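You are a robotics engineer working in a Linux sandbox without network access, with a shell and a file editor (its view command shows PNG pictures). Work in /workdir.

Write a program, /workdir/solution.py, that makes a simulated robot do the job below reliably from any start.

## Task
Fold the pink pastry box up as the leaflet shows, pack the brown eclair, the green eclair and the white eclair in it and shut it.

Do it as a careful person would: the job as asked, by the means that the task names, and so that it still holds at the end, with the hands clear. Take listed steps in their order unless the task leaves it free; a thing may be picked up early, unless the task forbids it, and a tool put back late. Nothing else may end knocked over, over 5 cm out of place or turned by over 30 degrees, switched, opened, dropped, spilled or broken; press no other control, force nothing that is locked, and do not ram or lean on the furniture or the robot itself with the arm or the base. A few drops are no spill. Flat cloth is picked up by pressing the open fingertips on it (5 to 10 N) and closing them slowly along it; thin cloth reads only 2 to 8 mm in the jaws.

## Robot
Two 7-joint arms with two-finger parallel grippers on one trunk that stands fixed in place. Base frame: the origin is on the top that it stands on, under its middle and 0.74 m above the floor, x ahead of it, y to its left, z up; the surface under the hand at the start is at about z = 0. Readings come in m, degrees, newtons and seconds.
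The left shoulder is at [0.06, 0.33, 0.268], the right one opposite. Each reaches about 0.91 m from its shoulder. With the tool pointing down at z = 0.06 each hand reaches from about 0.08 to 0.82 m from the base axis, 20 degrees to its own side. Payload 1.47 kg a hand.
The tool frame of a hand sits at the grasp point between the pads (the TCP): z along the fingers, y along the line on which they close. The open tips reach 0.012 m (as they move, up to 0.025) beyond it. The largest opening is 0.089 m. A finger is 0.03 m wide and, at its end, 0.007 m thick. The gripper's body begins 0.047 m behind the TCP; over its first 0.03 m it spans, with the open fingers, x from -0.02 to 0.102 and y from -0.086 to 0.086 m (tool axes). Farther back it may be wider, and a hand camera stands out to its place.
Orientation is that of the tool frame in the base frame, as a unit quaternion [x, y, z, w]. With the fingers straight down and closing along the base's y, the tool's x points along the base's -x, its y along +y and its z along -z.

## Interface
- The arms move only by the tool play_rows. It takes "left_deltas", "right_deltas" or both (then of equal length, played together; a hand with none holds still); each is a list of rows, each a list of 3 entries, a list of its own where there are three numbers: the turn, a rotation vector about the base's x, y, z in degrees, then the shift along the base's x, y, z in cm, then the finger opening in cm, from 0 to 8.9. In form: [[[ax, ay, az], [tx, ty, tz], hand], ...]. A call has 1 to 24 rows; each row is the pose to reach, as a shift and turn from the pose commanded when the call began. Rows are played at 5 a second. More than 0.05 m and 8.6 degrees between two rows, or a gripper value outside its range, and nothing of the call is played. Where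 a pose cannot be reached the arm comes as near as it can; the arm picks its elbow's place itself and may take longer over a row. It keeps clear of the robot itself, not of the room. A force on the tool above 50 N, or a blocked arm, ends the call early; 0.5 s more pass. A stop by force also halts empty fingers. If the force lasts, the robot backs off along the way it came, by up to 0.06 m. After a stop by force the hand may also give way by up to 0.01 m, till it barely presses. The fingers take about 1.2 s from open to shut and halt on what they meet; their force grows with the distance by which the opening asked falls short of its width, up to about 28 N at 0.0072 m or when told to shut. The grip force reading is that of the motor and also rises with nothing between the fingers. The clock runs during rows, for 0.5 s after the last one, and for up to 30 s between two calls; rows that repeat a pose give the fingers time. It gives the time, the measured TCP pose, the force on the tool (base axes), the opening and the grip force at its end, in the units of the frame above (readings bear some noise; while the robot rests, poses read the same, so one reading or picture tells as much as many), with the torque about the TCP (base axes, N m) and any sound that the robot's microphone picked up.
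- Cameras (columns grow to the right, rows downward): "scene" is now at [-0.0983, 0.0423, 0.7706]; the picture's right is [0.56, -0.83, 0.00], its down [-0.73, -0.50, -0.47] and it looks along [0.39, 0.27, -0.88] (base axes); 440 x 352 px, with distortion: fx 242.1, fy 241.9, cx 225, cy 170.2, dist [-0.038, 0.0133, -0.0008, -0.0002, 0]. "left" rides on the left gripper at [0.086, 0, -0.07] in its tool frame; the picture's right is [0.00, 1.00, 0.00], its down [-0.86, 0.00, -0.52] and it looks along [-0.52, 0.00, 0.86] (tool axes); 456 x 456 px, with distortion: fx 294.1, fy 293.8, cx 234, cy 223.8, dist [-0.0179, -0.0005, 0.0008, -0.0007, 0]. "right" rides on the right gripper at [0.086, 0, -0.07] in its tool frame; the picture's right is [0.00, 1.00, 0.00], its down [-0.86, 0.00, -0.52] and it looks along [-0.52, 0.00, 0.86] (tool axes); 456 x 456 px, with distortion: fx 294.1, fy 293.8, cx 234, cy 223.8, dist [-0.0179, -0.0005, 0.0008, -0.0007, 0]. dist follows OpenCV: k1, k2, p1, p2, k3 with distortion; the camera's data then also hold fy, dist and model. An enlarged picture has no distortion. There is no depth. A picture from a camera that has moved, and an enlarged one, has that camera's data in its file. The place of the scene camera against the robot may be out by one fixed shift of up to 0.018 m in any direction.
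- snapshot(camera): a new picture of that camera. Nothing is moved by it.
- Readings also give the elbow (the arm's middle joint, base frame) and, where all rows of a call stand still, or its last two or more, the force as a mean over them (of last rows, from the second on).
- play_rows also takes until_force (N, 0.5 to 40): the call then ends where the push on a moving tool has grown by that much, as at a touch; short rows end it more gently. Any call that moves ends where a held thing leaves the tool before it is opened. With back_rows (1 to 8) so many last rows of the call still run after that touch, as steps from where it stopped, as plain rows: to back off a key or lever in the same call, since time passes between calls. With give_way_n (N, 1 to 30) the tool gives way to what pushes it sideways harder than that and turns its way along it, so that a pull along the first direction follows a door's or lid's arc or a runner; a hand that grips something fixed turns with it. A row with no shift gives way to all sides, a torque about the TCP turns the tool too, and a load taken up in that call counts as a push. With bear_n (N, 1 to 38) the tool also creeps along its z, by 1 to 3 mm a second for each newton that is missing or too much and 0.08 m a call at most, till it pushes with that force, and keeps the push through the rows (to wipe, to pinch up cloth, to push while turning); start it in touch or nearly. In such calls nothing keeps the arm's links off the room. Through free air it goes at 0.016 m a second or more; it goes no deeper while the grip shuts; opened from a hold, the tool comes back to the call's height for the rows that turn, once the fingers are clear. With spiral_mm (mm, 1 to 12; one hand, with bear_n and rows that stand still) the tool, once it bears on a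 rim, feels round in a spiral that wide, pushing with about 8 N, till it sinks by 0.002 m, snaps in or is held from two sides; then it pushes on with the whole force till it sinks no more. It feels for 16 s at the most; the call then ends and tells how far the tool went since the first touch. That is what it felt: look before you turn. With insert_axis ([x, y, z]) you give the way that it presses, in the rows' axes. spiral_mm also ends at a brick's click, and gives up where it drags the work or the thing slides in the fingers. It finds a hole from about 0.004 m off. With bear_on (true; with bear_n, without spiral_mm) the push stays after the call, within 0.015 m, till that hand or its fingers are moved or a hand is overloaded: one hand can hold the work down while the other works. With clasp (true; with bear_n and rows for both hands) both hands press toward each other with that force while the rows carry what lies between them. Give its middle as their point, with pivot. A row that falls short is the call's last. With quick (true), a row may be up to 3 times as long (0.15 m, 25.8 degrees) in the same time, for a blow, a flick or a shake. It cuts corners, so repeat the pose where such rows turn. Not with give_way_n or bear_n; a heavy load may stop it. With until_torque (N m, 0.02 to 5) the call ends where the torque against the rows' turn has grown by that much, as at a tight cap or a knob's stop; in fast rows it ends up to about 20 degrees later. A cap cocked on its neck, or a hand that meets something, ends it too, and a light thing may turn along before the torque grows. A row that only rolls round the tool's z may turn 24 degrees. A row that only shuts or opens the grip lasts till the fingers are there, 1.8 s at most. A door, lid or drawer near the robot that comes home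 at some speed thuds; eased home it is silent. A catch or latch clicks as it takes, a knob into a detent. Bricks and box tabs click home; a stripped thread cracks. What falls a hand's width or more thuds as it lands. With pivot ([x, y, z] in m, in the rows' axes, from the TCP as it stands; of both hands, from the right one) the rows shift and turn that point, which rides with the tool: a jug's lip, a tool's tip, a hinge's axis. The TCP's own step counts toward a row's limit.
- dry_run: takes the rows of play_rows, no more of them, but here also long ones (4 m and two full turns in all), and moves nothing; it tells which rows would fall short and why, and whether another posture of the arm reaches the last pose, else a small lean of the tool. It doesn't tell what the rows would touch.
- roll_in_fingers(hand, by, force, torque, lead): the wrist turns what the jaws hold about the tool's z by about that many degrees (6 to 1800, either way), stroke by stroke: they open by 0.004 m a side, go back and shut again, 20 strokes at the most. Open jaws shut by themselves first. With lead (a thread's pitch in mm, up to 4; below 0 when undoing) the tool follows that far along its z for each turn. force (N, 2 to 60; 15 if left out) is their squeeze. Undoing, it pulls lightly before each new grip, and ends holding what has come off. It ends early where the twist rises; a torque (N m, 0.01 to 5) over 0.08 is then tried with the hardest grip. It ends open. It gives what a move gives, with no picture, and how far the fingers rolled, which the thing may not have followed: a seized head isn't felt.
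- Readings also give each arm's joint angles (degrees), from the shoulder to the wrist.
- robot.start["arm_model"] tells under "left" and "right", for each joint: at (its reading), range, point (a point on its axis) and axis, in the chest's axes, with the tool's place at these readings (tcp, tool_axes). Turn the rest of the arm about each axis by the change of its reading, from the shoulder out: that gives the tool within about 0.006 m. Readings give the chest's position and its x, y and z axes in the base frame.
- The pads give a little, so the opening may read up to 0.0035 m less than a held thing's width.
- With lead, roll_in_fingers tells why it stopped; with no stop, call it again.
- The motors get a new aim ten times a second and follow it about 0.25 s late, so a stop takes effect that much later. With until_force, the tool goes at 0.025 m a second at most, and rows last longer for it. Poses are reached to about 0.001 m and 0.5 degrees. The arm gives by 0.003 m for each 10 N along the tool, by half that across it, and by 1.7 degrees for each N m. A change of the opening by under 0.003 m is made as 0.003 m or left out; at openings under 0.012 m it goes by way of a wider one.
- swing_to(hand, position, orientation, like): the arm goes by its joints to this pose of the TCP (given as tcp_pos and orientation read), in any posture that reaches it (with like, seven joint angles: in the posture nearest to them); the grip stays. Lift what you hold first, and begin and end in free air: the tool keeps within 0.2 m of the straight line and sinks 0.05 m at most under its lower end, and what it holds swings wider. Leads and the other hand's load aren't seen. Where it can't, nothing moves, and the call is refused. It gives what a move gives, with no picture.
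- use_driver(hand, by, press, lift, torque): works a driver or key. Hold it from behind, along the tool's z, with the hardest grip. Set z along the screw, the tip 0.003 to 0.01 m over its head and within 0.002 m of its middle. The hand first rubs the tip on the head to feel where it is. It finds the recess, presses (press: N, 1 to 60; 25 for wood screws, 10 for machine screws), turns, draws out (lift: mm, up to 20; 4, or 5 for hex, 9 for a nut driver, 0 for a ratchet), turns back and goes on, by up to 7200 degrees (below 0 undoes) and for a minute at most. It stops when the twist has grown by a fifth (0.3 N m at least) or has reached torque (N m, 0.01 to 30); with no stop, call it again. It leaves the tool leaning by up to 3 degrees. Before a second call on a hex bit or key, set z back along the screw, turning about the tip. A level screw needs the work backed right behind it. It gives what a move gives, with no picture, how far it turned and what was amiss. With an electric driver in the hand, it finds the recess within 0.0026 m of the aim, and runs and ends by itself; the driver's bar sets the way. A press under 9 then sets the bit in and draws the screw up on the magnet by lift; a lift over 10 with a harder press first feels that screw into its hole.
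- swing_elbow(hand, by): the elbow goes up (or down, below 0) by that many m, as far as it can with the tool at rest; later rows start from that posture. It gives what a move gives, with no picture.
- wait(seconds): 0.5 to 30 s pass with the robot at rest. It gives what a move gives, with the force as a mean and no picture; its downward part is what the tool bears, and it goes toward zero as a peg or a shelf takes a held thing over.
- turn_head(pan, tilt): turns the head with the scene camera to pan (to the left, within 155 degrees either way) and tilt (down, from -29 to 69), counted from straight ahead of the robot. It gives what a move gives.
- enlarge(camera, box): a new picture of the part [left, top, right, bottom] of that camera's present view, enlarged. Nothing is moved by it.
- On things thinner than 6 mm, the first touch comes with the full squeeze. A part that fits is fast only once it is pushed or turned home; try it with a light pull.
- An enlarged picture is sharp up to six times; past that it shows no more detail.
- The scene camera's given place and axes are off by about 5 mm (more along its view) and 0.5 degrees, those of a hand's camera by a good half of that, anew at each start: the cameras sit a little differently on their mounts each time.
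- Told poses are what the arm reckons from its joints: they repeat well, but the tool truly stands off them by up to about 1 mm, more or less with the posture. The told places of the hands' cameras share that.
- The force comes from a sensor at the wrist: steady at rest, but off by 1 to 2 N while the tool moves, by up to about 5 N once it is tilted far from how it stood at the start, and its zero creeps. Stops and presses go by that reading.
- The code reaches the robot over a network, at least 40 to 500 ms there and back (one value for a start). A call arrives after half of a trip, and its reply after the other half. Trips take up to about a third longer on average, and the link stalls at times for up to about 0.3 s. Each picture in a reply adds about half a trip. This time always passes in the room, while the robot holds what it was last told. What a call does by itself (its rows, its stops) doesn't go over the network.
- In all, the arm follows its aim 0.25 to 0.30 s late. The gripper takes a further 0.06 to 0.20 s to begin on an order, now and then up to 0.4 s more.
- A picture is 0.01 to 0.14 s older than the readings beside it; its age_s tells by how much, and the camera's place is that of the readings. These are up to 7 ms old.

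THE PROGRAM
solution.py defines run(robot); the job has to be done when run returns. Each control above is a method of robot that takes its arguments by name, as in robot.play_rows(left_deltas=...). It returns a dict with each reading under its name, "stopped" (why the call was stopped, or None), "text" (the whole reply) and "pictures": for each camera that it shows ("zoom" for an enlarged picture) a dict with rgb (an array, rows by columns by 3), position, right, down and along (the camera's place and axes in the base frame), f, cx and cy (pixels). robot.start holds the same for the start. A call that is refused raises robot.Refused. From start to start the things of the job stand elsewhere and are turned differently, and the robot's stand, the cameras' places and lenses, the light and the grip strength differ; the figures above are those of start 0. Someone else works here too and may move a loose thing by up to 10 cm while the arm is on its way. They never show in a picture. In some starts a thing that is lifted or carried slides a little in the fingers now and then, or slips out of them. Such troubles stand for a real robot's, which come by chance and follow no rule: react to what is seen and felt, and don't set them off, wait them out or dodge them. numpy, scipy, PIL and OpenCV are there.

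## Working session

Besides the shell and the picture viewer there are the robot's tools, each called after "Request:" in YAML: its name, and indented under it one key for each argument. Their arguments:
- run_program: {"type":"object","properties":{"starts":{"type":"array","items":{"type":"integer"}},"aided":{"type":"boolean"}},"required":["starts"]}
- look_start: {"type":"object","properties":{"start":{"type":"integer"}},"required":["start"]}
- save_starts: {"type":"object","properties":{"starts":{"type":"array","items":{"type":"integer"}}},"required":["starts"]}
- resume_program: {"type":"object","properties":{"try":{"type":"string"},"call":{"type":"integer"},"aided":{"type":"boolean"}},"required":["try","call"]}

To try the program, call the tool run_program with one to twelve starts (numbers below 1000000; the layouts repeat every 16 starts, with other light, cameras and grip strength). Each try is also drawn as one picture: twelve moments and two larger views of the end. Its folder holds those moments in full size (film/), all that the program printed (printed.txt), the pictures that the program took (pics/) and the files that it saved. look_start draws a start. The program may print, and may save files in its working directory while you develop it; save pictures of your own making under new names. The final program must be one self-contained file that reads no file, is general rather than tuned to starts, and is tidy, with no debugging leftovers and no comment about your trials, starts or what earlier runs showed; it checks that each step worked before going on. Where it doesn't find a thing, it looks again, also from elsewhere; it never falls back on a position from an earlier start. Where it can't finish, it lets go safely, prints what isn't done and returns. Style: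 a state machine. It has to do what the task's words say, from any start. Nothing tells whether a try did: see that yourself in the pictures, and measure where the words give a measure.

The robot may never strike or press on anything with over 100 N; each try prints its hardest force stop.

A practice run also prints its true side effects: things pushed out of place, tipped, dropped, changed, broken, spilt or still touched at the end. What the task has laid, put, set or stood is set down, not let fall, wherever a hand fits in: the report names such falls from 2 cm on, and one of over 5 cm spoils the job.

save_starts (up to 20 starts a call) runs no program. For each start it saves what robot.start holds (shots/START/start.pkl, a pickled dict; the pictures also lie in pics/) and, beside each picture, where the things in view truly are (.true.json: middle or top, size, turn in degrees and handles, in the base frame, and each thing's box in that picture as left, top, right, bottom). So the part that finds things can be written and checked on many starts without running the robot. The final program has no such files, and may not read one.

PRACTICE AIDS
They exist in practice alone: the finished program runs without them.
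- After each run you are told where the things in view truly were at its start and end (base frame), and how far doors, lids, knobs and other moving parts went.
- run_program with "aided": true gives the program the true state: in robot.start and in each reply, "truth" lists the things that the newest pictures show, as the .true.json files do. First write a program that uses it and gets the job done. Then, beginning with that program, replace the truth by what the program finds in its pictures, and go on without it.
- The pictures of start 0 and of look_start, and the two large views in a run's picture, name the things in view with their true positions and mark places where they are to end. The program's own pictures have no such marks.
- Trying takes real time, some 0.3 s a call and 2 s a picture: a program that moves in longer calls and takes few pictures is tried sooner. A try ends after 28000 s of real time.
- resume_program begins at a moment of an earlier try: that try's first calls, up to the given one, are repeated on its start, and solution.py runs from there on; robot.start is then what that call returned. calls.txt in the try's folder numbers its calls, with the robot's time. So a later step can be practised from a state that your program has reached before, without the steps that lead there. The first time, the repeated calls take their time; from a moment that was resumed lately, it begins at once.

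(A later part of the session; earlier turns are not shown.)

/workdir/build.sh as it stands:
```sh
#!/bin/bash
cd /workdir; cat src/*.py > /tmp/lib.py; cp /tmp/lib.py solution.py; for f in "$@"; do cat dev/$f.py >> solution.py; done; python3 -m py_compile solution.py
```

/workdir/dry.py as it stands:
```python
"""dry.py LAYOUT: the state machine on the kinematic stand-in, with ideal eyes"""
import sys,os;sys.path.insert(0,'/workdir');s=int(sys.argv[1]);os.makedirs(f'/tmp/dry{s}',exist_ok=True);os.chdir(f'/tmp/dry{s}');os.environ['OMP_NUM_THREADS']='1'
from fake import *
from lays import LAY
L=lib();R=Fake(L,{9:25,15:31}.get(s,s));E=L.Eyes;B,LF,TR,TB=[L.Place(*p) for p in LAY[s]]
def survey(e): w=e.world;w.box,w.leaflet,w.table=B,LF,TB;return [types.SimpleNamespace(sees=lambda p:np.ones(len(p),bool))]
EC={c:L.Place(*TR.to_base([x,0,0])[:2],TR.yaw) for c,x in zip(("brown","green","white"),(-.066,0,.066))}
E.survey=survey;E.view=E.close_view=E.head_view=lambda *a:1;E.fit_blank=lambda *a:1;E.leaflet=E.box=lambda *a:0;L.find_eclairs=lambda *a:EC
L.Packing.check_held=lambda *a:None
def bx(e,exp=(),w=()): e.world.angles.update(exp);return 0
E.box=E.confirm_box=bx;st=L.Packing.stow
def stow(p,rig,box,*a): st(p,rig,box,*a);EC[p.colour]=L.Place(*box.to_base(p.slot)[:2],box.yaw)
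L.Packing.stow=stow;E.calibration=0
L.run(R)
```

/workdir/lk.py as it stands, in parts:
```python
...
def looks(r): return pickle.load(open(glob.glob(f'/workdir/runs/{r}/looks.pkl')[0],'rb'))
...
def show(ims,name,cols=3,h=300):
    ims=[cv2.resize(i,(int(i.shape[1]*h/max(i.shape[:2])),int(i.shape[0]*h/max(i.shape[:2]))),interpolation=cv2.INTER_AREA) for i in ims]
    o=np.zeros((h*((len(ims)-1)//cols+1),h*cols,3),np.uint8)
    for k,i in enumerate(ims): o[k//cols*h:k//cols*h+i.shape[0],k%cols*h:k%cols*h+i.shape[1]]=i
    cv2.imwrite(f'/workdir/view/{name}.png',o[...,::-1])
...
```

```bash
cd /workdir; cat src/i_move.py; cat lk.py; cat dev/k.py
```

```text
# ---------------------------------------------------------------- making room

def between(poses, step=(0.04, 0.04, 12)):
    """Poses along the straight legs from each of the poses to the next."""
    return np.vstack([poses[:1]] + [np.linspace(a, b, int(np.abs((b - a) / step).max()) + 2)[1:] for a, b in zip(poses, poses[1:])])


def riding(place, poses, point, tool):
    """The points and tools, in a thing's own frame, of a hand that goes with it through the poses."""
    return list(place.to_local(placed(point[None], poses)[:, 0])), [turn(Z, yaw - place.yaw) @ tool for yaw in poses[:, 2]]


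def go_along(rig, place, hand, points, tools, step=0.015, **options):
    rig.through(hand, place.to_base(points), place.axes @ tools, step=step, **options)


class Dragging:
    """Slides the flat blank under a pressing finger."""

    MOST_TURN = 0
    SLIP = 1.15

    def ways(self, world, goal):
        shift = world.box.to_local(goal * [1, 1, 0]) * self.SLIP
        ways = Pressing([(0.045 * Y + unit(shift) * ahead)[:2] for ahead in (0.02, 0.06)], bearing(shift), 0, (20,)).ways({})
        return [Way([way.points[0], *(way.points[1] + np.outer(np.linspace(0, 1, 5), shift)), way.points[0] + shift],
                    way.tool, 0.0, way.cost, min(way.footing, way.footing + shift, key=lambda p: world.table_margin(world.box.to_base(p))))
                for way in ways]

    def do(self, rig, box, hand, way):
        touch_down(rig, hand, box.to_base(way.points[1]))
        pressed = box.to_base(way.points[1:-1]) - rig.give(hand)[2, 2] * 18 * Z
        rig.through(hand, pressed, rows=2)
        rig.through(hand, box.to_base(way.points[-2:]))


class Carrying:
    """Slides and turns the box by a raised side."""

    MOST_TURN = 90

    def ways(self, world, goal):
        ways = []
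        for (word, s), yaw, y in itertools.product((("left", -1), ("right", 1)), (90, 270), (0, -0.025, 0.025)):
            if world.angles[word + " side"] > 48:
                pinch, tool = np.array([0.0785 * s, y, 0.026 + tip_reach(0)]), pointing_down(yaw)
                poses = np.linspace(world.box.pose, goal, 8)
                points, tools = riding(world.box, poses, pinch, tool)
                above = riding(world.box, poses, pinch + (0.008 * s, 0, 0.055), tool)[0]
                ways.append(Way([above[0], *points, above[-1]], [tool, *tools, tools[-1]], 0.05, abs(y) * 10))
        return ways

    def do(self, rig, box, hand, way):
        if rig.through(hand, box.to_base(way.points[0] - 0.055 * Z), until_force=6):
            raise Trouble("the fingers met the box too early")
        rig.through(hand, box.to_base(way.points[1]), gap=0.02)
        rig.grip(hand, 0)
        go_along(rig, box, hand, way.points[2:-1], way.tools[2:-1])
        rig.through(hand, box.to_base(way.points[-1] - 0.055 * Z), gap=0.05, rows=4)
        rig.through(hand, box.to_base(way.points[-1]))


def box_poses(world, start, most_turn, count):
    """Poses that the box can be slid to from a pose on a straight way, the nearer ones mostly first."""
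    poses = start + RANDOM.uniform(-1, 1, (40 * count, 3)) * (0.3, 0.3, most_turn)
    poses = poses[world.table_margin(placed(CORNERS * 0.05 + 0.01 * Y, poses)).min(1) > 0.01][:6 * count]
    card = card_points(world.angles)
    things, stand = card_room(world, Place(*start).to_base(card))
    for share in np.linspace(1, 0.1, 10):
        room = card_room(world, placed(card, start + (poses - start) * share))
        poses = poses[(room[0] > min(things - 0.003, 0.012)) & (room[1] > min(stand - 0.003, 0.005))]
    return poses[np.argsort(length((poses - start) * (1, 1, 0.002)) + RANDOM.uniform(0, 0.5, len(poses)))][:count]


def box_tracks(world, most_turn):
    """Places that the box can be slid to, each with the pose to go to first; at last by way of others."""
    direct = box_poses(world, world.box.pose, most_turn, 1200)
    yield from ((Place(*pose), pose) for pose in direct)
    for via in direct[:-13:-1]:
        yield from ((Place(*pose), via) for pose in box_poses(world, via, most_turn, 150))


LEAFLET_RIM = rim_points(CORNERS * LEAFLET, 0.025)[0]


def around(place):
    """The pose of a place, then poses a little off it."""
    return place.pose + np.array([0 * X] + [off * heading(place.yaw + a) for off in (0.012, 0.024) for a in (90, 0, 180)])


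def leaflet_track(world, goal):
    """Poses by which the leaflet can slide to the goal without touching anything, or None."""
    frames = panel_frames(world.angles)
    for back in (0.04, 0.08, 0):
        behind = world.leaflet.axes[:, 1] * back
        poses = between([world.leaflet.pose, min(world.leaflet.pose, goal, key=lambda pose: length(pose[:2])) + behind, goal])
        points = placed(LEAFLET_RIM, poses)
        gaps = np.array([world.tray_distance(points).min(1), world.table_margin(points).min(1), card_gap(frames, world.box.to_local(points), 0),
                         np.min([pillar_distance(points, hand) for hand in HANDS], (0, 2)), length(points).min(1) - 0.08])
        if (gaps >= np.minimum(gaps[:, :1] - 0.002, 0.008)).all():
            return poses
    return None


def leaflet_team(rig, world, goals):
    """The first of the goals that a hand can slide the leaflet to by its top edge: the team and the goal."""
    without = copy.copy(world)
    without.leaflet = NOWHERE
    for goal in goals:
        poses = leaflet_track(world, goal)
        if poses is not None:
            ways = []
            for yaw, x, slant in itertools.product((0, 180), range(-160, 161, 80), (0, -30, 30)):
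                tool = turn(X, LEAFLET_SLOPE - 90) @ pointing_down(yaw, slant)
                points, tools = riding(world.leaflet, poses, on_face((x, 300)) + 0.002 * Y, tool)
                back = -0.07 * tool[:, 2]
                ways.append(Way([points[0] + back, *points, points[-1] + back], [tool, *tools, tools[-1]], 0.06, abs(x) / 200 + abs(slant) / 100))
            cost, team = lone_team(rig, without, world.leaflet, {}, ways)
            if cost < 4:
                return team, Place(*goal)
    return None, None


def slide_leaflet(rig, world, hand, way, goal):
    place = world.leaflet
    if rig.through(hand, place.to_base(way.points[:2]), place.axes @ way.tool, until_force=3):
        raise Trouble("the fingers met the leaflet too early")
    rig.grip(hand, 0.02)
    rig.grip(hand, 0)
    go_along(rig, place, hand, way.points[1:-1] + 0.002 * Z, way.tools[1:-1], 0.012)
    rig.through(hand, place.to_base(way.points[-2]))
    world.leaflet = goal
    rig.grip(hand, way.gap)
    rig.through(hand, place.to_base(way.points[-1]))


# ---------------------------------------------------------------- packing

class Packing:
    """Carries an eclair low over the table and sets it down at `slot` across the box."""

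    GRASP = 0.006 + tip_reach(0.034)
    LOW, OVER_WALL, LOOK = 0.036, 0.064, 0.1
    BODY = np.outer((-0.033, 0, 0.033), X) + (GRASP - 0.019) * Z    # the held eclair, in tool axes

    result = {}

    def __init__(self, colour, slot):
        self.colour, self.slot = colour, np.array([slot, 0.002, 0])
        self.title = f"packing the {colour} eclair"

    def is_done(self, world):
        eclair = world.eclairs[self.colour]
        off = world.box.to_local(eclair.origin) - 1.3 * self.slot
        return np.abs(off).max() < 0.022 and abs(wrap(eclair.yaw - world.box.yaw, 180)) < 20

    def tracks(self, box, hand):
        """Lines over the table from the eclair to its slot that keep away from the arm's foot."""
        foot, shares = SHOULDER[hand] * [1, 1, 0], np.linspace(0, 1, 16)
        for entry, middle in itertools.product((-0.14 * Y, -0.14 * X, 0.14 * X), (0.165, 0.2, 0.25)):
            a, b = self.eclair.origin - foot, box.to_base(entry + self.slot * (entry[1] < 0)) - foot
            radii = np.interp(shares, (0, 0.35, 0.65, 1), (length(a), middle, middle, length(b)))
            arc = box.to_local([foot + heading(bearing(a) + s * wrap(bearing(b) - bearing(a))) * r for s, r in zip(shares, radii)])
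            yield np.vstack([arc, np.linspace(arc[-1], self.slot, 6)[1:]])
        yield np.linspace(box.to_local(self.eclair.origin), self.slot, 21)

    def ways(self, world, box, angles, hand):
        frames, ways = panel_frames(angles), []
        for line, first, last, more in itertools.product(self.tracks(box, hand), (90, 270), (90, 270), (0, -360, 360)):
            first += self.eclair.yaw - box.yaw
            spin = wrap(last - first) + more
            if abs(spin) < 250:
                shares = np.minimum(np.arange(len(line)) / 15, 1)
                tools = np.array([pointing_down(first + s * spin, -4 * s * np.sign(self.slot[0])) for s in shares])
                points = line + self.GRASP * Z
                body = points[:, None] + self.BODY @ transposed(tools)
                high = ndimage.binary_dilation(card_gap(frames, body + self.LOW * Z, 0.03) < 0.012)
                points = points + np.outer(np.where(np.maximum.accumulate(high), self.OVER_WALL, self.LOW), Z)
                if card_gap(frames, body + self.OVER_WALL * Z, 0.024).min() > 0:
                    legs = length(np.diff(points, axis=0))
                    risk = legs @ (1 + 3 * high[1:] + 8 * (world.table_margin(box.to_base(line[1:])) < 0.015))
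                    ways.append(Way([line[0] + (self.GRASP + self.LOOK) * Z, *points, self.slot + (self.GRASP - 0.001) * Z],
                                    [tools[0], *tools, tools[-1]], 0.05, abs(spin) / 200 + risk, rise=max(high.argmax(), 1)))
        return ways

    def best(self, rig, world, box, angles):
        self.eclair = world.eclairs[self.colour]
        teams = [lone_team(rig, world, box, angles, self.ways(world, box, angles, hand), [hand], ())
                 for hand in HANDS if length(self.eclair.origin - SHOULDER[hand]) < 0.85]
        return min(teams, key=lambda team: team[0], default=(np.inf, None))

    def adjusted(self, box, way, expected):
        """A way that was planned for a slightly different place of the eclair, bent to the true one."""
        shares = np.clip(1.25 - np.arange(len(way.points)) / 4, 0, 1)
        shift = box.to_local(self.eclair.origin) - box.to_local(expected.origin)
        spins = about(2, shares * np.radians(wrap(self.eclair.yaw - expected.yaw, 180)))
        return Way(way.points + np.outer(shares, shift), spins @ way.tools, way.gap, rise=way.rise)

    @staticmethod
    def check_held(rig, hand):
        if rig.opening(hand) < 0.0328:
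            rig.carrying = False
            raise Trouble("the eclair is not in the fingers")

    def pick(self, rig, box, hand, way):
        rig.through(hand, self.eclair.origin + np.outer((0.06, 0.028), Z) + Z * self.GRASP, box.axes @ way.tool)
        rig.through(hand, self.eclair.origin + Z * self.GRASP, step=0.005, until_force=3)
        if rig.aim[hand][0][2] > self.GRASP + 0.005:
            raise Trouble("the fingers met something beside the eclair")
        rig.grip(hand, 0.04)
        rig.grip(hand, 0.032)
        self.check_held(rig, hand)
        rig.carrying = True

    def carry(self, rig, box, hand, way, part):
        go_along(rig, box, hand, way.points[part], way.tools[part], 0.02)
        self.check_held(rig, hand)

    def set_down(self, rig, hand, spot):
        """Lowers the eclair and lets go of it, unless it meets something on the way down."""
        above = rig.aim[hand][0]
        rig.through(hand, spot, step=0.005, until_force=2)
        down = rig.aim[hand][0][2] < self.GRASP + 0.016
        if down:
            rig.carrying = False
            rig.grip(hand, 0.037)
        rig.through(hand, above, step=0.01)
        return down

    def stow(self, rig, box, hand, way):
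        for along in (0, 0.01, -0.01):
            above, spot = box.to_base(way.points[-2:] + along * Y - self.slot * abs(along) * 8)
            rig.through(hand, above)
            if self.set_down(rig, hand, spot):
                return
        raise Trouble("the eclair does not go down into its place")

    def put_back(self, rig, box, hand, way):
        here = length(box.to_base(way.points[1:-1]) - rig.pose(hand)[0]).argmin() + 1
        self.carry(rig, box, hand, way, slice(here, 0, -1))
        self.set_down(rig, hand, self.eclair.origin + Z * self.GRASP)



class Spreading:
    """Eases the two outer eclairs apart with the backs of the fingers."""

    title, result, witness = "making room for the last eclair", {}, None

    def is_done(self, world):
        return True

    def best(self, rig, world, box, angles):
        points = np.outer((0.1, 0.025, 0.001), Z) + Packing.GRASP * Z
        return lone_team(rig, world, box, angles, [Way(points, pointing_down(yaw), 0.0) for yaw in (90, 270)], worked=())

    def run(self, rig, world, team):
        hand, points = team[0].hand, world.box.to_base(team[0].way.points)
        rig.through(hand, points[1])
        if not rig.through(hand, points[2], until_force=3):
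            rig.shift(hand, -0.001 * Z, gap=0.038)
            rig.grip(hand, 0.03)
        rig.through(hand, points[0])


def packing_steps():
    return [[Packing("brown", 0.037)], [Packing("green", -0.037)], [Spreading()], [Packing("white", 0)]]
import sys,pickle,time,glob;sys.path.insert(0,'/workdir')
from fake import lib,draw
L=lib('/tmp/lib.py');globals().update({k:v for k,v in L.__dict__.items() if not k.startswith('__')})
np.set_printoptions(precision=3,suppress=True,linewidth=200,legacy='1.25')
def mkworld(s):
    w=World()
    for k,v in s['places'].items(): setattr(w,k,Place(*v))
    w.angles=dict(s['angles']);w.eclairs={k:Place(*v) for k,v in s['eclairs'].items()};return w
def rgb(p): return cv2.imdecode(p['rgb'],1)
def V(p,off): return View(p['camera'],dict(p,rgb=rgb(p)),[Postures(h,p['joints'][h]).spheres(p['gap'][h])[0] for h in HANDS],off[CAMERAS.index(p['camera'])])
def looks(r): return pickle.load(open(glob.glob(f'/workdir/runs/{r}/looks.pkl')[0],'rb'))
def short(n): return ''.join(w[0] for w in n.split())
def show(ims,name,cols=3,h=300):
    ims=[cv2.resize(i,(int(i.shape[1]*h/max(i.shape[:2])),int(i.shape[0]*h/max(i.shape[:2]))),interpolation=cv2.INTER_AREA) for i in ims]
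    o=np.zeros((h*((len(ims)-1)//cols+1),h*cols,3),np.uint8)
    for k,i in enumerate(ims): o[k//cols*h:k//cols*h+i.shape[0],k%cols*h:k%cols*h+i.shape[1]]=i
    cv2.imwrite(f'/workdir/view/{name}.png',o[...,::-1])
def trace(r): return pickle.load(open(glob.glob(f'/workdir/runs/{r}/trace.pkl')[0],'rb'))
def states(r): return pickle.load(open(glob.glob(f'/workdir/runs/{r}/states.pkl')[0],'rb'))
def tr(r,a,b,box=None):
    box=box or mkworld([s for n,s in states(r) if s['call']<=a][-1]).box
    for n,name,k,x in trace(r):
        if a<=n<=b and name=='play_rows':
            for h in HANDS:
                if h+'_deltas' in k: print(n,h[0],len(k[h+'_deltas']),(box.to_local(x[h+'_tcp_pos'])*1e3).round(1),'F',(np.array(x[h+'_force'])@box.axes).round(),round(x[h+'_finger_gap']*1e3),(x['stopped'] or '')[:18])
def near(h,q,oq=None,gap=0):
    s=Postures(h,np.array(q,float)).spheres(gap)[0];out=[]
    def m(name,ia,B,RB,ib=None):
        ia=np.nonzero(ia)[0];d=length(s[ia][:,None]-B)-RADIUS[ia][:,None]-RB;i,j=np.unravel_index(d.argmin(),d.shape);out.append(f'{name} {d.min()*1e3:.0f} (s{ia[i]}/L{LINK[ia[i]]}-{j if ib is None else np.nonzero(ib)[0][j]})')
    for a in range(0,5): b=LINK==a;m(f'L{a}',LINK>=max(a+3,4),s[b],RADIUS[b],b)
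    m('post',LINK>0,POST,POST_RADIUS)
    if oq is not None: m('other',LINK>0,Postures(OTHER[h],np.array(oq,float)).spheres(0)[0],RADIUS)
    return ', '.join(out)
def boxlooks(*runs):
    for r in runs:
        for i,l in enumerate(x for x in looks(r) if 'box' in x['kind']):
            off=l['before']['offsets'].copy();yield f'{r[:3]}{r[9:]}.{i}',l,mkworld(l['before']).box_state(),mkworld(l.get('true') or l['after']).box_state(),off,[V(p,off) for p in l['pics']]
NM=[short(n) for n in PANELS]
def overlay(p,v,st):
    im=rgb(p).copy();sh=Shape(st)
    for i,pn in enumerate(PANELS.values()): cv2.polylines(im,[np.int32(v.project(sh.at(np.full(len(pn.outline),i),pn.outline)).clip(-9999,9999))],True,(0,255,0),1)
    return np.uint8(im*np.where(v.uncovered()[...,None],1,[.6,.6,1]))
def dots(p,v,st,reach=.0025):
    im=np.uint8(rgb(p)*np.where(v.uncovered()[...,None],1,[.6,.6,1]));sh=Shape(st)
    for i,pn in enumerate(PANELS.values()): cv2.polylines(im,[np.int32(v.project(sh.at(np.full(len(pn.outline),i),pn.outline)).clip(-9999,9999))],True,(255,255,0),1)
    for g in Edges(v,sh,reach).goal: cv2.circle(im,tuple(np.int32(g).tolist()),2,(0,255,0),-1)
    return im
def eyes(l,off):
    w=mkworld(l['before']);e=Eyes(None,w);e.offsets=off;e.calibration=off.copy();e.known=l['before']['known'];return e
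def job(s):
    from fake import Fake
    j=Job(Fake(L,0));j.world=w=mkworld(s);j.rig.reading=dict(j.rig.reading)
    for h in HANDS: j.rig.reading[h+'_joint angles']=[15,0,0,110,0,70,0.]
    j.groups=[[x for x in g if x.title in k] for g,k in zip(j.groups[len(j.groups)-len(s['groups']):],s['groups'])];j.leaflet_home=None if s['home'] is None else Place(*s['home']);return j,w


# ---- dev harness: logging and data collection
import time, pickle, sys, traceback
LOG=open('log.txt','w');T0=time.time();LOOKS=[];TRACE=[];NCALL=[0];TH={};CUR=[]
np.set_printoptions(precision=3,suppress=True,linewidth=200,legacy='1.25')
def log(*a): print(*a,file=LOG); LOG.flush()
def short(n): return ''.join(w[0] for w in n.split())
def P(p): return '(%d %d %.1f)'%(round(p.pose[0]*1e3),round(p.pose[1]*1e3),wrap(p.yaw))
class Spy:
    def __init__(s,r): s.r=r;s.start=r.start;s.Refused=r.Refused
    def __getattr__(s,n):
        def f(**k):
            NCALL[0]+=1
            try: r=getattr(s.r,n)(**k)
            except s.Refused:
                NCALL[0]-=1
                TRACE.append((NCALL[0],'refused',k,{a:b for a,b in JOB.rig.reading.items() if 'joint' in a}))
                raise
            TRACE.append((NCALL[0],n,k,{a:b for a,b in r.items() if a not in('pictures','truth')}))
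            if r.get('heard'): log('  heard',r['heard'])
            if n in('snapshot','enlarge') and r.get('pictures'):
                p=dict(next(iter(r['pictures'].values())));p['rgb']=cv2.imencode('.png',np.asarray(p['rgb'],np.uint8))[1]
                p.update(camera=k['camera'],joints={h:JOB.rig.joints(h) for h in HANDS},gap=dict(JOB.rig.gap),truth=r.get('truth'),call=NCALL[0]);CUR.append(p)
                for t in r.get('truth',[]): TH[t['name']]=t
            return r
        return f
def true_box(angles):
    A,B=[],[];angles=dict(angles)
    for n in PANELS:
        if 'pink pastry box '+n in TH: angles[n]=TH['pink pastry box '+n]['now']
    fr=panel_frames(angles)
    for n,p in PANELS.items():
        t=TH.get('pink pastry box '+n)
        if t and (p.parent=='floor' or 'pink pastry box '+p.parent in TH):
            ax,sh=fr[p.parent]; pv=p.pivot.copy()
            if 'ear' in n: pv[0]=np.sign(pv[0])*.1025
            A.append((ax@pv+sh)[:2]);B.append(t['pivot'][:2])
    b=TH.get('pink pastry box')
    if b: A.append([0,0]);B.append(b['centre'][:2])
    if len(A)<3: return Place(*b['centre'][:2],b['yaw']) if b else None,angles
    A=np.array(A)@[1,1j];B=np.array(B)@[1,1j]
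    w=((B-B.mean())*(A-A.mean()).conj()).sum();w/=abs(w);o=B.mean()-w*A.mean()
    return Place(o.real,o.imag,np.degrees(np.angle(w))),angles
def snap_state(j):
    w=j.world
    return dict(call=NCALL[0],places={k:getattr(w,k).pose for k in('box','leaflet','tray','table')},angles=dict(w.angles),eclairs={k:v.pose for k,v in w.eclairs.items()},
      offsets=j.eyes.offsets.copy(),known=j.eyes.known.copy(),groups=[[s.title for s in g] for g in j.groups],home=j.leaflet_home and j.leaflet_home.pose)
SEEN={};STATES=[]
def wrap_eyes(name):
    f=getattr(Eyes,name)
    def g(self,*a):
        w=self.world;before=snap_state(JOB);old=w.box;true=None
        if name!='eclairs': CUR.clear()
        TH.clear()
        try:
            r=f(self,*a)
            if 'box' in name:
                r=length(w.box.origin-old.origin)
                e=''
                if TH:
                    b,an=true_box(w.angles)
                    if b:
                        b=Place(*b.pose[:2],old.yaw+wrap(b.yaw-old.yaw));true=snap_state(JOB);true['places']['box']=b.pose;true['angles']=an;d=w.box.pose-b.pose
                        e=(P(Place(*d)) if (np.abs(d)>[.0025,.0025,1]).any() else '')+' '.join(f'{short(n)}{w.angles[n]-v:+.0f}' for n,v in an.items() if abs(w.angles[n]-v)>(30 if n in FRONT[1:] else 7));e=e and 'ERR'+e
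                    if len(CUR)>4: e+=f' v{len(CUR)}'
                ch={n:v for n,v in w.angles.items() if abs(v-SEEN.get(n,0))>5};SEEN.update(ch)
                if ch or r>.008 or e: log('  box',P(w.box)*bool(r>.008),*[f'{short(n)}={v:.0f}' for n,v in ch.items()],e)
            elif name=='eclairs': log('  ecl',''.join(k[0] for k in r),*[P(Place(*w.box.to_local(v.origin)[:2],wrap(v.yaw-w.box.yaw,180))) for k,v in r.items() if length(v.origin-w.box.origin)<.1])
            elif name=='leaflet': log('  lf',P(w.leaflet),*([round(length(w.leaflet.origin[:2]-TH['leaflet']['centre'][:2])*1e3)] if 'leaflet' in TH else []))
            elif name=='survey': log('  ',P(w.box),P(w.leaflet),P(w.table))
            return r
        finally: LOOKS.append(dict(kind=name,args=[copy.copy(x) for x in a] if 'box' in name else None,before=before,after=snap_state(JOB),pics=list(CUR),true=true));CUR.clear()
    setattr(Eyes,name,g)
def wrap_state(s):
    n=s.name.lower();f=getattr(Job,n)
    def g(self):
        STATES.append((n,snap_state(self)))
        x=''
        if n=='fold': x=short(self.step.title)[2:]+f' {sum(c.cost for c in self.team):.0f}'
        if n!='plan': log(s.name,f"#{NCALL[0]} t{self.rig.reading['time_s']:.0f}",x)
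        return f(self) if sum(x[0]!='plan' for x in STATES)<=MAX_STATES else State.DONE
    setattr(Job,n,g)
_at=Job.after_trouble
def at(self,state,e):
    log('TROUBLE',str(e)[:110],*[f.name+':'+str(f.lineno) for f in traceback.extract_tb(e.__traceback__) if f.name not in('g','run','play','call')])
    import io,contextlib
    with contextlib.redirect_stdout(io.StringIO()): r=_at(self,state,e)
    return r if self.setbacks<=MAX_SETBACKS else State.DONE
Job.after_trouble=at
_tr=travel
def travel(rig,world,goals):
    try: _tr(rig,world,goals)
    except Trouble as e:
        if 'no free' in str(e): pickle.dump((snap_state(JOB),{h:rig.joints(h) for h in HANDS},dict(rig.gap),goals),open(f'route{NCALL[0]}.pkl','wb'))
        raise
MAX_SETBACKS=3;MAX_STATES=999;RESUME=None
def run(robot):
    global JOB
    for n in('box','confirm_box','eclairs','leaflet','survey','calibrate'): wrap_eyes(n)
    for s in list(State)[:-1]: wrap_state(s)
    JOB=j=Job(Spy(robot));w=j.world
    try:
        if RESUME:
            n,s=RESUME;NCALL[0]=s['call']
            for k,v in s['places'].items(): setattr(w,k,Place(*v))
            w.angles=s['angles'];w.eclairs={k:Place(*v) for k,v in s['eclairs'].items()};j.eyes.offsets[:]=s['offsets'];j.eyes.known=s['known'];SEEN.update(w.angles)
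            j.groups=[[x for x in g if x.title in k] for g,k in zip(j.groups[len(j.groups)-len(s['groups']):],s['groups'])];j.leaflet_home=None if s['home'] is None else Place(*s['home']);j.eyes.calibration=s['offsets'].copy()
            j.survey=lambda:(j.eyes.head_view(0),State[n.upper()])[1]
        j.run()
    except Exception: log(traceback.format_exc()[-900:])
    finally:
        log('END',f"t{j.rig.reading['time_s']:.0f} real {time.time()-T0:.0f} left",sum(map(len,j.groups)));pickle.dump(LOOKS,open('looks.pkl','wb'));pickle.dump(STATES,open('states.pkl','wb'));pickle.dump(TRACE,open('trace.pkl','wb'))
```

```bash
cd /workdir; cat src/c_rig.py src/d_plan.py
```

```text
TOUCHED = "as much as was asked"
PARTED = "held thing left the tool"


class Rig:
    """The robot's calls in terms of absolute poses; keeps the newest readings."""

    def __init__(self, robot):
        self.robot = robot
        self.reading = robot.start
        self.aim = {hand: self.pose(hand) for hand in HANDS}
        self.gap = {hand: float(np.clip(self.opening(hand), 0, 0.089)) for hand in HANDS}
        self.heard = ""
        self.carrying = False

    def pose(self, hand):
        return (np.array(self.reading[hand + "_tcp_pos"]),
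                Rotation.from_quat(self.reading[hand + "_orientation"]).as_matrix())

    def joints(self, hand):
        return np.array(self.reading[hand + "_joint angles"], float)

    def force(self, hand):
        return np.array(self.reading.get(hand + "_mean force", self.reading[hand + "_force"]))

    def opening(self, hand):
        return self.reading[hand + "_finger_gap"]

    def spheres(self, hand):
        return Postures(hand, self.joints(hand)).spheres(self.gap[hand])[0]

    def give(self, hand):
        return Postures(hand, self.joints(hand)).give()[0]

    def call(self, name, **arguments):
        """Makes a call; gives the reason if it was stopped."""
        try:
            self.reading = getattr(self.robot, name)(**arguments)
        except self.robot.Refused as refusal:
            self.aim = {hand: self.pose(hand) for hand in HANDS}
            raise Refusal(f"{name} was refused: {refusal}")
        self.heard += self.reading["text"]
        stopped = self.reading["stopped"] or ""
        if stopped:
            self.aim = {hand: self.pose(hand) for hand in HANDS}
            if TOUCHED not in stopped and (PARTED not in stopped or self.carrying):
                raise Trouble(stopped)
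        return stopped

    def rows(self, hand, track):
        point, tool = self.aim[hand]
        return [[Rotation.from_matrix(t @ tool.T).as_rotvec(degrees=True).tolist(),
                 ((p - point) * 100).tolist(), float(g * 100)] for p, t, g in track]

    def rehearse(self, arms):
        """Asks the robot whether the arms can follow these postures; the first to finish stays."""
        count = max(len(arm.tcp) for arm in arms.values())
        if count > 1:
            steps = np.linspace(1, count - 1, min(count - 1, 24)).round().astype(int)
            rows = {hand + "_deltas": self.rows(hand, [(arm.tcp[k], arm.tool[k], self.gap[hand])
                                                       for k in np.minimum(steps, len(arm.tcp) - 1)])
                    for hand, arm in arms.items()}
            try:
                verdict = self.robot.dry_run(**rows)["text"]
            except self.robot.Refused as refusal:
                raise Refusal(refusal)
            if "fall short" in verdict:
                raise Refusal(verdict)

    def play(self, tracks, **options):
        """Plays each hand's track of (point, tool, gap) as rows; tells whether a touch ended them."""
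        done, count = 0, len(next(iter(tracks.values())))
        while done < count:
            parts = {hand: track[done:done + 24] for hand, track in tracks.items()}
            for hand, part in parts.items():
                options[hand + "_deltas"] = self.rows(hand, part)
                self.aim[hand], self.gap[hand] = part[-1][:2], float(part[-1][2])
            stopped = self.call("play_rows", **options)
            if TOUCHED in stopped:
                return True
            if any(hand + " hand out of reach" in self.reading["text"] for hand in tracks):
                self.aim.update({hand: self.pose(hand) for hand in tracks})
                raise Trouble("a hand fell short")
            row = re.search(r"row (\d+)", stopped)
            done += max(int(row[1]) - 2, 0) if row else 24
        return False

    def through(self, hand, points, tools=None, gap=None, step=0.02, rows=1, **options):
        """Goes along straight lines through the points, `step` m a row at most."""
        point, old = self.aim[hand]
        points = np.reshape(points, (-1, 3))
        tools = np.broadcast_to(old if tools is None else tools, (len(points), 3, 3))
        gap = self.gap[hand] if gap is None else gap
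        track = []
        for goal, tool in zip(points, tools):
            twist = Rotation.from_matrix(tool @ old.T).as_rotvec()
            n = int(max(rows, np.ceil(length(goal - point) / step), np.ceil(np.degrees(length(twist)) / 7)))
            track += [(point + (goal - point) * k / n, Rotation.from_rotvec(twist * k / n).as_matrix() @ old, gap)
                      for k in range(1, n + 1)]
            point, old = goal, tool
        return self.play({hand: track}, **options)

    def shift(self, hand, by, **options):
        return self.through(hand, self.aim[hand][0] + by, **options)

    def grip(self, hand, gap):
        if abs(gap - self.gap[hand]) > 1e-4:
            self.shift(hand, 0 * Z, gap=gap)

    def swing(self, hand, joints):
        """Goes to a posture by the joints; a swing that is refused is tried in halves."""
        start, arm = self.joints(hand), Postures(hand, joints)
        if np.abs(joints - start).max() < 0.3:
            return
        try:
            self.call("swing_to", hand=hand, position=arm.tcp[0].tolist(), like=[float(q) for q in joints],
                      orientation=Rotation.from_matrix(arm.tool[0]).as_quat().tolist())
        except Refusal:
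            if np.abs(joints - start).max() < 6:
                raise
            self.swing(hand, (start + joints) / 2)
            self.swing(hand, joints)
        self.aim[hand] = (arm.tcp[0], arm.tool[0])
        if length(arm.spheres(self.gap[hand]) - self.spheres(hand)).max() > 0.03:
            raise Refusal("an arm came to another posture than planned")

# ---------------------------------------------------------------- planning

TABLE = np.array([0.6, 0.4, 1.0])             # half length and half depth; +y is its back
LEAFLET = np.array([0.21, 0.0965, 0.265])     # half width, half depth, height
LEAFLET_SLOPE, LEAFLET_FACE = 60, 0.305
TRAY = np.array([0.105, 0.07, 0.032])
CORNERS = np.array([(1, 1, 0), (-1, 1, 0), (-1, -1, 0), (1, -1, 0)])
NOWHERE = Place(9, 9, 0)
LEAST_GAP = 0.008
OWN_ROOM = 0.54                               # the robot's stand needs this much to either side
POST = np.array([[0, 0, 0.02], [0.02, 0, 0.07], [-0.06, 0, 0.05]]
                + [[-0.03 - 0.125 * t, 0, 0.11 + 0.66 * t] for t in np.linspace(0, 1, 17)] + [[-0.15, 0, 0.79]])
POST_RADIUS = np.array([0.062, 0.055, 0.06] + [0.038] * 17 + [0.1])


def pillar_distance(points, hand):
    foot = SHOULDER[hand] * [1, 1, 0]
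    return np.minimum(block_distance(points, foot, SHOULDER[hand]) - 0.06,
                      block_distance(points, foot - 0.08 * X, foot + 0.03 * Z) - 0.025)


class World:
    """What is known of the things on the table."""

    def __init__(self):
        self.box = self.leaflet = self.tray = self.table = NOWHERE
        self.eclairs = {}
        self.angles = dict.fromkeys(PANELS, 0.0)
        self.team = []                                 # what the hands last set out to do
        self.shunned = {hand: [] for hand in HANDS}    # postures that have led to trouble

    def box_state(self):
        return np.append(self.box.pose, list(self.angles.values()))

    def leaflet_distance(self, points):
        local = self.leaflet.to_local(points)
        face = (local + Y * LEAFLET[1]) @ turn(X, LEAFLET_SLOPE)[:, 2]
        return np.maximum(block_distance(local, -LEAFLET, LEAFLET), face - 0.002)

    def tray_distance(self, points):
        return block_distance(self.tray.to_local(points), -TRAY, TRAY)

    def wall_distance(self, points):
        """Only the side that the leaflet faces is taken to be open."""
        x, y, _ = np.moveaxis(self.table.to_local(points), -1, 0)
        own, end = self.table.to_local(0 * X)[0], TABLE[0] - 0.05
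        return np.min([x - min(-end, own - OWN_ROOM), max(end, own + OWN_ROOM) - x, TABLE[1] - 0.015 - y], 0)

    def table_margin(self, points):
        return -block_distance(self.table.to_local(points), -TABLE, TABLE)

    def thing_gaps(self, hand, centres, radius):
        """Clearances of stacks of spheres from the leaflet, the tray, the walls and the stand."""
        distances = (self.leaflet_distance(centres), self.tray_distance(centres), self.wall_distance(centres),
                     pillar_distance(centres, OTHER[hand]) - 0.006)
        return [(distance - radius).min(-1) for distance in distances] + [hull_gap(centres, radius, POST, POST_RADIUS)]

    def room_gaps(self, hand, spheres):
        """Clearances of an arm from itself and from all but the box and the other arm."""
        def between(a, b):
            return hull_gap(spheres[:, a], RADIUS[a], spheres[:, b], RADIUS[b])

        return self.thing_gaps(hand, spheres[:, MOVING], RADIUS[MOVING]) + [
            (spheres[:, 4:-4, 2] - RADIUS[4:-4]).min(1), between(LINK <= 2, LINK >= 5) - 0.024,
            between((LINK == 3) | (LINK == 4), LINK == 7)]


def card_gap(frames, centres, radius):
    """Clearance of stacks of spheres, given in the box frame, from the panels."""
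    return np.min([(block_distance((centres - shift) @ axes, PANELS[name].low, PANELS[name].high) - radius).min(-1)
                   for name, (axes, shift) in frames.items()] + [np.ones(centres.shape[:-2])], 0)


class Way:
    """One way for a hand to do its share of a step: TCP points in the box frame, from free air."""

    def __init__(self, points, tool, gap, cost=0.0, footing=0 * X, **details):
        self.points = np.array(points)
        self.tools = np.broadcast_to(tool, (len(points), 3, 3))
        self.tool = self.tools[0]
        self.gap = gap
        self.cost = cost
        self.footing = footing    # a point that needs the table under it
        self.thrust = 0 * X       # a push from there, which must not turn the box round its holder
        self.__dict__.update(details)


class Choice:
    """A way together with the hand and the postures that carry it out."""

    def __init__(self, hand, way, joints, cost):
        self.hand, self.way, self.joints, self.cost = hand, way, joints, cost
        self.spheres = Postures(hand, joints).spheres(way.gap)


def tightness(gap, wanted=0.03):
    return 3 * np.maximum(1 - gap / wanted, 0) ** 2


def choices(world, box, angles, hand, now, ways, most=40, worked=()):
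    """The best postures in which one arm can go the ways, with the box at the given place."""
    if not ways:
        return []
    points = box.to_base([way.points for way in ways])
    tools = box.axes @ np.array([way.tools for way in ways])
    hull = points[:, :, None] + hand_centres(ways[0].gap) @ transposed(tools)
    frames = {name: frame for name, frame in panel_frames(angles).items() if name not in worked}
    free = np.nonzero((np.min(world.thing_gaps(hand, hull, RADIUS[LINK == 7]), (0, 2)) > LEAST_GAP)
                      & (card_gap(frames, box.to_local(hull[:, :, :-4]), RADIUS[PALM]).min(1) > 0.001)
                      & (world.table_margin(box.to_base([way.footing for way in ways])) > 0.015))[0]
    joints, which = solve_postures(hand, points[free, 0], tools[free, 0])
    which = free[which]
    cost = np.array([way.cost for way in ways])[which] + length((joints - now) * [1, 1, 1, 1, 1, 1, 0.6]) / 250
    for posture in world.shunned[hand]:
        cost += 1.5 * (np.abs(joints - posture).max(1) < 35)
    track, worst = joints[:, None], np.zeros(len(joints))
    for k in range(points.shape[1]):
        if not len(joints):
            return []
        good = np.ones(len(joints), bool)
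        if k:
            joints, good = follow(hand, joints, points[which, k], tools[which, k])
            track = np.concatenate([track, joints[:, None]], 1)
        arm = Postures(hand, joints)
        gap = np.min(world.room_gaps(hand, arm.spheres(ways[0].gap)), 0)
        jac = arm.jacobian() * np.array([1, 1, 1, 0.25, 0.25, 0.25])[:, None]
        agility = np.sqrt(np.abs(np.linalg.eigvalsh(jac @ transposed(jac))[:, 0]))
        good &= (gap > LEAST_GAP) & (joint_margin(joints) > 8) & (agility > 0.025)
        worst = np.maximum(worst, tightness(gap) + tightness(joint_margin(joints), 25) + tightness(agility, 0.07)
                           + 2 * np.maximum(0.5 - arm.elbow[:, 2], 0))
        joints, which, cost, track, worst = (a[good] for a in (joints, which, cost, track, worst))
    kept, left = [], np.argsort(cost + worst)
    while len(left) and len(kept) < most:
        i = left[0]
        kept.append(Choice(hand, ways[which[i]], track[i], cost[i] + worst[i]))
        left = left[(which[left] != which[i]) | (np.abs(track[left, 0] - track[i, 0]).max(1) > 40)]
    return kept


def best_team(workers, holders):
    """The cheapest pair of choices that keep clear of each other, and its cost."""
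    best = (np.inf, None)
    if holders:
        held = np.array([holder.spheres[:, MOVING] for holder in holders])
        costs = np.array([holder.cost for holder in holders])
        spots = np.array([holder.way.footing for holder in holders])
        for worker in workers:
            if worker.cost + costs[0] > best[0]:
                break
            work, r = worker.spheres[:, MOVING], ROOMY[MOVING]
            gap = np.min([hull_gap(held[:, -1], r, spheres, r) for spheres in work]
                         + [hull_gap(held[:, 0], r, work[k], r) for k in (0, -1)], 0)
            lever = np.cross(spots - worker.way.footing, worker.way.thrust)[:, 2]
            total = np.where(gap > LEAST_GAP, worker.cost + costs + tightness(gap) + (lever / 0.05) ** 4, np.inf)
            if total.min() < best[0]:
                best = (total.min(), [worker, holders[total.argmin()]])
    return best


class Route:
    """Finds a way by the joints for one arm while the other stands still."""

    def __init__(self, world, hand, gap, other_spheres, start, goal):
        self.world, self.hand, self.gap, self.other = world, hand, gap, other_spheres
        self.frames = panel_frames(world.angles)
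        self.ends, self.margin = np.array([start, goal]), 0.03
        self.end_gaps = self.clearances(self.ends)

    def clearances(self, joints):
        spheres = Postures(self.hand, joints).spheres(self.gap)
        return np.stack(self.world.room_gaps(self.hand, spheres) + [
            card_gap(self.frames, self.world.box.to_local(spheres[:, LINK >= 6]), RADIUS[LINK >= 6]),
            spheres[:, FINGERS, 2].min(1) - 0.02, hull_gap(spheres[:, MOVING], ROOMY[MOVING], self.other, ROOMY)], 1)

    def free_part(self, a, b):
        """The postures from a toward b up to the first tight one, and whether that is all."""
        joints = np.linspace(a, b, int(np.abs(b - a).max() / 2.5) + 2)
        for first in range(0, len(joints), 16):
            part = joints[first:first + 16]
            away = np.abs(part[:, None] - self.ends).max(-1, keepdims=True)
            wanted = np.minimum((self.end_gaps - 0.003 + away * self.margin / 100).min(1), self.margin)
            tight = np.nonzero((self.clearances(part) < wanted).any(1))[0]
            if len(tight):
                return joints[:first + tight[0]], False
        return joints, True

    def lifted(self, joints):
        """Paths that take the tool straight up from a posture, each a little higher."""
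        paths, arm = [[joints]], Postures(self.hand, joints)
        for height in np.arange(0.05, 0.3, 0.05):
            higher = follow(self.hand, paths[-1][-1][None], arm.tcp + height * Z, arm.tool)[0][0]
            if joint_margin(higher) < 5 or not self.free_part(paths[-1][-1], higher)[1]:
                break
            paths.append(paths[-1] + [higher])
        return paths

    def find(self, rounds=1200):
        """Grows a tree of paths from either end till they meet; later rounds ask for less room."""
        start, goal = self.ends
        if self.free_part(start, goal)[1]:
            return [start, goal]
        trees = [self.lifted(start), self.lifted(goal)]
        for n in range(rounds):
            self.margin = 0.03 if n < rounds / 2 else 0.018
            a, b = (tree[RANDOM.integers(len(tree))][-1] for tree in trees)
            target = a + (b - a) * RANDOM.uniform(0, 1, 7) + RANDOM.normal(0, RANDOM.uniform(5, 40), 7)
            target = np.clip(target - RANDOM.uniform(0, 30) * np.eye(7)[3], JOINT_LOW + 8, JOINT_HIGH - 8)
            halves = {}
            for side in (n % 2, 1 - n % 2):
                branch = trees[side][length(np.array([path[-1] for path in trees[side]]) - target).argmin()]
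                part, whole = self.free_part(branch[-1], target)
                if len(part) < 4 and not whole:
                    break
                target = part[-1 if whole else -2]
                halves[side] = branch + [target]
                trees[side].append(halves[side])
            if len(halves) == 2 and whole:
                return self.shortened(halves[0] + halves[1][-2::-1])
        return None

    def shortened(self, path):
        for _ in range(25 * len(path)):
            if len(path) == 2:
                break
            i = RANDOM.integers(1, len(path) - 1)
            nearer = path[i] + ((path[i - 1] + path[i + 1]) / 2 - path[i]) * RANDOM.uniform(0, 1, 7) ** 2
            if self.free_part(path[i - 1], path[i + 1])[1]:
                del path[i]
            elif self.free_part(path[i - 1], nearer)[1] and self.free_part(nearer, path[i + 1])[1]:
                path[i] = nearer
        return path


def resting(rig, hand):
    """Postures that take an arm up and out of the other's way; the first also clears the view."""
    roll = np.clip(rig.joints(hand)[6], -150, 150)
    return [Choice(hand, Way([Z], np.eye(3), rig.gap[hand]), np.array([[swivel, -25, 0, 75, 0, 130, roll]]), cost)
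            for swivel, cost in ((15, 0), (-15, 0.3), (50, 0.6))]


def lone_team(rig, world, frame, angles, ways, hands=HANDS, worked=PANELS):
    """The cost and the choices for a move of one hand while the other rests."""
    return min((best_team(choices(world, frame, angles, hand, rig.joints(hand), ways, 40, worked), resting(rig, OTHER[hand]))
                for hand in hands), key=lambda team: team[0])


def travel(rig, world, goals):
    """Brings one or both arms to the given postures, one after the other."""
    def routes(legs):
        at, found = {hand: rig.joints(hand) for hand in HANDS}, []
        for hand, goal in legs:
            other = Postures(OTHER[hand], at[OTHER[hand]]).spheres(rig.gap[OTHER[hand]])[0]
            found.append(Route(world, hand, rig.gap[hand], other, at[hand], goal))
            at[hand] = goal
        if min(route.end_gaps[1, -1] for route in found) < 0.003:
            return None
        paths = list(itertools.takewhile(bool, (route.find() for route in found)))
        return paths if len(paths) == len(legs) else None

    orders = [list(order) for order in itertools.permutations(goals.items())]
    if len(goals) == 2:
        orders += [[(order[1][0], rest.joints[0])] + order for order in orders for rest in resting(rig, order[1][0])[:2]]
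    for legs in orders:
        paths = routes(legs)
        if paths:
            for (hand, _), path in zip(legs, paths):
                for a, b in zip(path, path[1:]):
                    for joints in np.linspace(a, b, int(np.abs((b - a) * [1, 1, 1, 1, 1, 1, 0.5]).max() / 50) + 2)[1:]:
                        rig.swing(hand, joints)
            return
    raise Refusal("no free way for the arms")


def take_places(rig, world, team):
    """Brings the hands to the beginnings of their ways, and has the robot confirm that it can go them."""
    world.team = team
    for choice in team:
        rig.grip(choice.hand, choice.way.gap)
    travel(rig, world, {choice.hand: choice.joints[0] for choice in team})
    rig.rehearse({choice.hand: Postures(choice.hand, choice.joints) for choice in team})


def withdraw(rig, hand):
    """Loosens a hand's grip and draws it back from the table, by the first way that is free."""
    rig.aim[hand] = point, tool = rig.pose(hand)
    if 0.001 < rig.opening(hand) - rig.gap[hand] or point[2] < 0.09 or length(rig.force(hand)) > 6:
        rig.grip(hand, min(rig.opening(hand) + 0.008, 0.089))
        for direction in (-tool[:, 2], Z, unit(SHOULDER[hand] + 0.3 * X - point)):
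            with contextlib.suppress(Trouble):
                if not rig.shift(hand, direction * 0.07, until_force=20):
                    return
```

```bash
cd /workdir; cat lg.sh d.sh res.py; cat runs/064_start1/log.txt; echo; cat runs/064_start4/log.txt | tail -30
```

```text
#!/bin/bash
cd /workdir; n=${1:-$(ls runs | tail -1 | cut -c1-3)}
for d in runs/${n}*; do echo -n "== ${d#runs/}: "; cat $d/log.txt | tr '\n' '|' | sed 's/|  box//g; s/FOLD //g; s/ t[0-9]* / /g; s/  */ /g'; echo; done
#!/bin/bash
cd /workdir; echo "$@" | tr ' ' '\n' | xargs -P2 -I{} timeout 1500 python3 dry.py {}
for s in "$@"; do echo -n "$s: "; grep -v 'survey\|SURVEY\|FIND\|ecl \|CALIB\|calib' /tmp/dry$s/log.txt | tr '\n' '|' | sed 's/|  box//g; s/#[0-9]* t[0-9]* //g; s/FOLD //g; s/ [a-z]*=[0-9]*//g' | python3 -c "
import sys,re;s=sys.stdin.read();last=[0]
def f(m):
    r='' if m[0]==last[0] else m[0];last[0]=m[0];return r
print(re.sub(r' \([-\d. ]*\)',f,s))"; done
"""res.py RUN CALL [max_setbacks] [max_calls]: build solution.py resuming from the state that began at CALL"""
import sys,pickle,subprocess,numpy as np
S=pickle.load(open(f'runs/{sys.argv[1]}/states.pkl','rb'));n,s=[x for x in S if x[1]['call']==int(sys.argv[2])][0]
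if n in('fold','shift','pick'): n='plan'
subprocess.run(['./build.sh','k'])
open('solution.py','a').write(f"RESUME=pickle.loads({pickle.dumps((n,s))!r})\n"+(f"MAX_SETBACKS={sys.argv[3]}\n" if len(sys.argv)>3 else '')+(f"MAX_STATES={sys.argv[4]}\n" if len(sys.argv)>4 else ''))
SURVEY #0 t0 
   (204 -131 -20.0) (-125 -284 89.2) (-40 -170 90.0)
FIND_TRAY #17 t22 
  ecl gb
  ecl gb
  ecl gb
  ecl gb
  ecl gb
  ecl gb
TROUBLE the eclairs are not to be seen find_tray:2133
RECOVER #32 t65 
  box   v5
FIND_TRAY #40 t72 
  ecl gb
  ecl gb
  ecl gb
  ecl gb
  ecl gb
  ecl gb
TROUBLE the eclairs are not to be seen find_tray:2133
RECOVER #59 t93 
  box   v5
FIND_TRAY #67 t100 
  ecl gbw
CLEAR #73 t117 
CALIBRATE #73 t117 
FOLD #93 t147 rs 1
  box  rs=71 
FOLD #116 t193 ls 2
  box  ls=70 
SHIFT #143 t241 
FOLD #160 t292 rbe 1
  box  rbe=83 
FOLD #177 t318 lbe 0
  box  ls=64 lbe=81 
FOLD #193 t341 rfe 1
  box  rfe=75 
FOLD #209 t366 lfe 2
  box  lfe=70 
FOLD #227 t393 fw 1
  box  fw=50 iw=25 
FOLD #251 t442 iw 2
  heard click, click
  box  fw=89 wt=101 iw=10 ls=89 lfe=90 rs=90 rfe=91 ERRiw-90
TROUBLE folding the inner wall has not worked fold:2241
RECOVER #279 t501 
  box  ERRiw-89
FOLD #282 t501 iw 3
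  box  ERRiw-89
  box  wt=23 iw=95 ERRwt-54
TROUBLE folding the inner wall has not worked fold:2241
RECOVER #315 t568 
  box  ERRwt-54
FOLD #318 t568 iw 4
TROUBLE an arm came to another posture than planned fold:2236 take_places:729 travel:2406 travel:719 swing:449
RECOVER #323 t585 
  box  ERRwt-54
FOLD #326 t585 iw 4
  box  ERRwt-54
  box  ERRwt-69
TROUBLE folding the inner wall has not worked fold:2241
END t651 real 928 left 11

  ecl b (40 -2 1.6)
  ecl b (41 2 0.1)
  ecl g (39 0 0.5)
PICK #492 t1032 
  ecl b (39 3 -0.6)
TROUBLE the green eclair is not where it was pick:2251
RECOVER #500 t1040 
  box  fw=85 
FIND_ECLAIR #503 t1040 
  ecl b (39 3 -0.2)
  ecl b (39 1 1.3)
  ecl b (39 1 1.3)
  ecl w (39 1 0.5)
  ecl b (40 3 -1.0)
  ecl b (40 1 -2.1)
  ecl g (39 3 0.9)
PICK #523 t1072 
  ecl b (39 2 -1.0)
TROUBLE the green eclair is not where it was pick:2251
RECOVER #531 t1080 
FIND_ECLAIR #534 t1080 
  ecl b (38 2 -0.6)
  ecl b (39 1 1.3)
  ecl b (39 1 1.3)
  ecl w (38 1 -0.2)
  ecl b (39 3 -0.2)
  ecl b (40 2 -0.2)
  ecl w (39 1 0.9)
TROUBLE the green eclair is not to be seen find_eclair:2277
END t1112 real 1406 left 4
```

```bash
cd /workdir; head -60 runs/064_start4/log.txt | tr '\n' '|'; ./py <<'E'
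l1=[l for l in looks('064_start1') if l['kind']=='eclairs']
l4=[l for l in looks('064_start4') if l['kind']=='eclairs']
print(len(l1),len(l4),[len(l['pics']) for l in l4])
show([rgb(l['pics'][-1]) for l in [l1[0],l1[1],l1[-1]]+l4[:9] if l['pics']],'a',4,300)
E
```

```text
SURVEY #0 t0 |   (138 194 178.9) (429 256 -92.2) (345 170 -90.0)|FIND_TRAY #18 t28 |  ecl g|  ecl gbw|CLEAR #25 t65 |  lf (427 263 -91.5) 3|  lf (478 530 -97.5) 17|CALIBRATE #42 t100 |FOLD #63 t137 ls 2|TROUBLE an arm came to another posture than planned fold:2236 take_places:729 travel:2406 travel:719 swing:449|RECOVER #69 t160 |FOLD #72 t160 ls 2|  box  ls=71 |SHIFT #100 t219 |FOLD #123 t292 rs 1|  box  rs=71 |FOLD #146 t339 lbe 1|  box  ls=64 lbe=83 |FOLD #162 t368 rbe 1|  box  rs=63 rbe=82 |FOLD #178 t396 lfe 1|  box  lfe=74 |SHIFT #199 t434 |  box  ls=71 |FOLD #217 t492 rfe 1|  box  rfe=73  v5|FOLD #240 t536 fw 1|  box  fw=50 iw=26 |FOLD #265 t595 iw 2|  heard click, click|  box  fw=89 wt=102 iw=86 ls=90 lfe=85 rs=89 rfe=84 |FOLD #293 t655 lf 1|  box  fw=84 lf=44 |FOLD #317 t708 llw 1|  box  llw=83 |FOLD #337 t749 rlw 1|  box  rlw=87 |FOLD #358 t790 bw 1|  box  bw=13 |FOLD #379 t825 bw 1|  box  fw=90 bw=35 ERRrfe-8|SHIFT #399 t864 |  box  ERRrfe-8|PICK #418 t915 |  ecl gwb|CARRY #436 t946 |FIND_ECLAIR #447 t968 |  ecl g (39 1 -0.6)|  ecl b (39 1 2.0)|PICK #451 t972 |  ecl b (39 3 -0.6)|TROUBLE the green eclair is not where it was pick:2251|RECOVER #459 t980 |FIND_ECLAIR #462 t980 |  ecl b (39 1 -1.0)|  ecl b (40 2 -0.6)|  ecl b (40 2 1.3)|  ecl w (40 1 0.9)|  ecl b (40 -2 1.6)|13 29 [1, 1, 1, 1, 1, 1, 1, 1, 1, 1, 1, 1, 1, 1, 1, 1, 1, 1, 1, 1, 1, 1, 1, 1, 1, 1, 1, 1, 1]
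```

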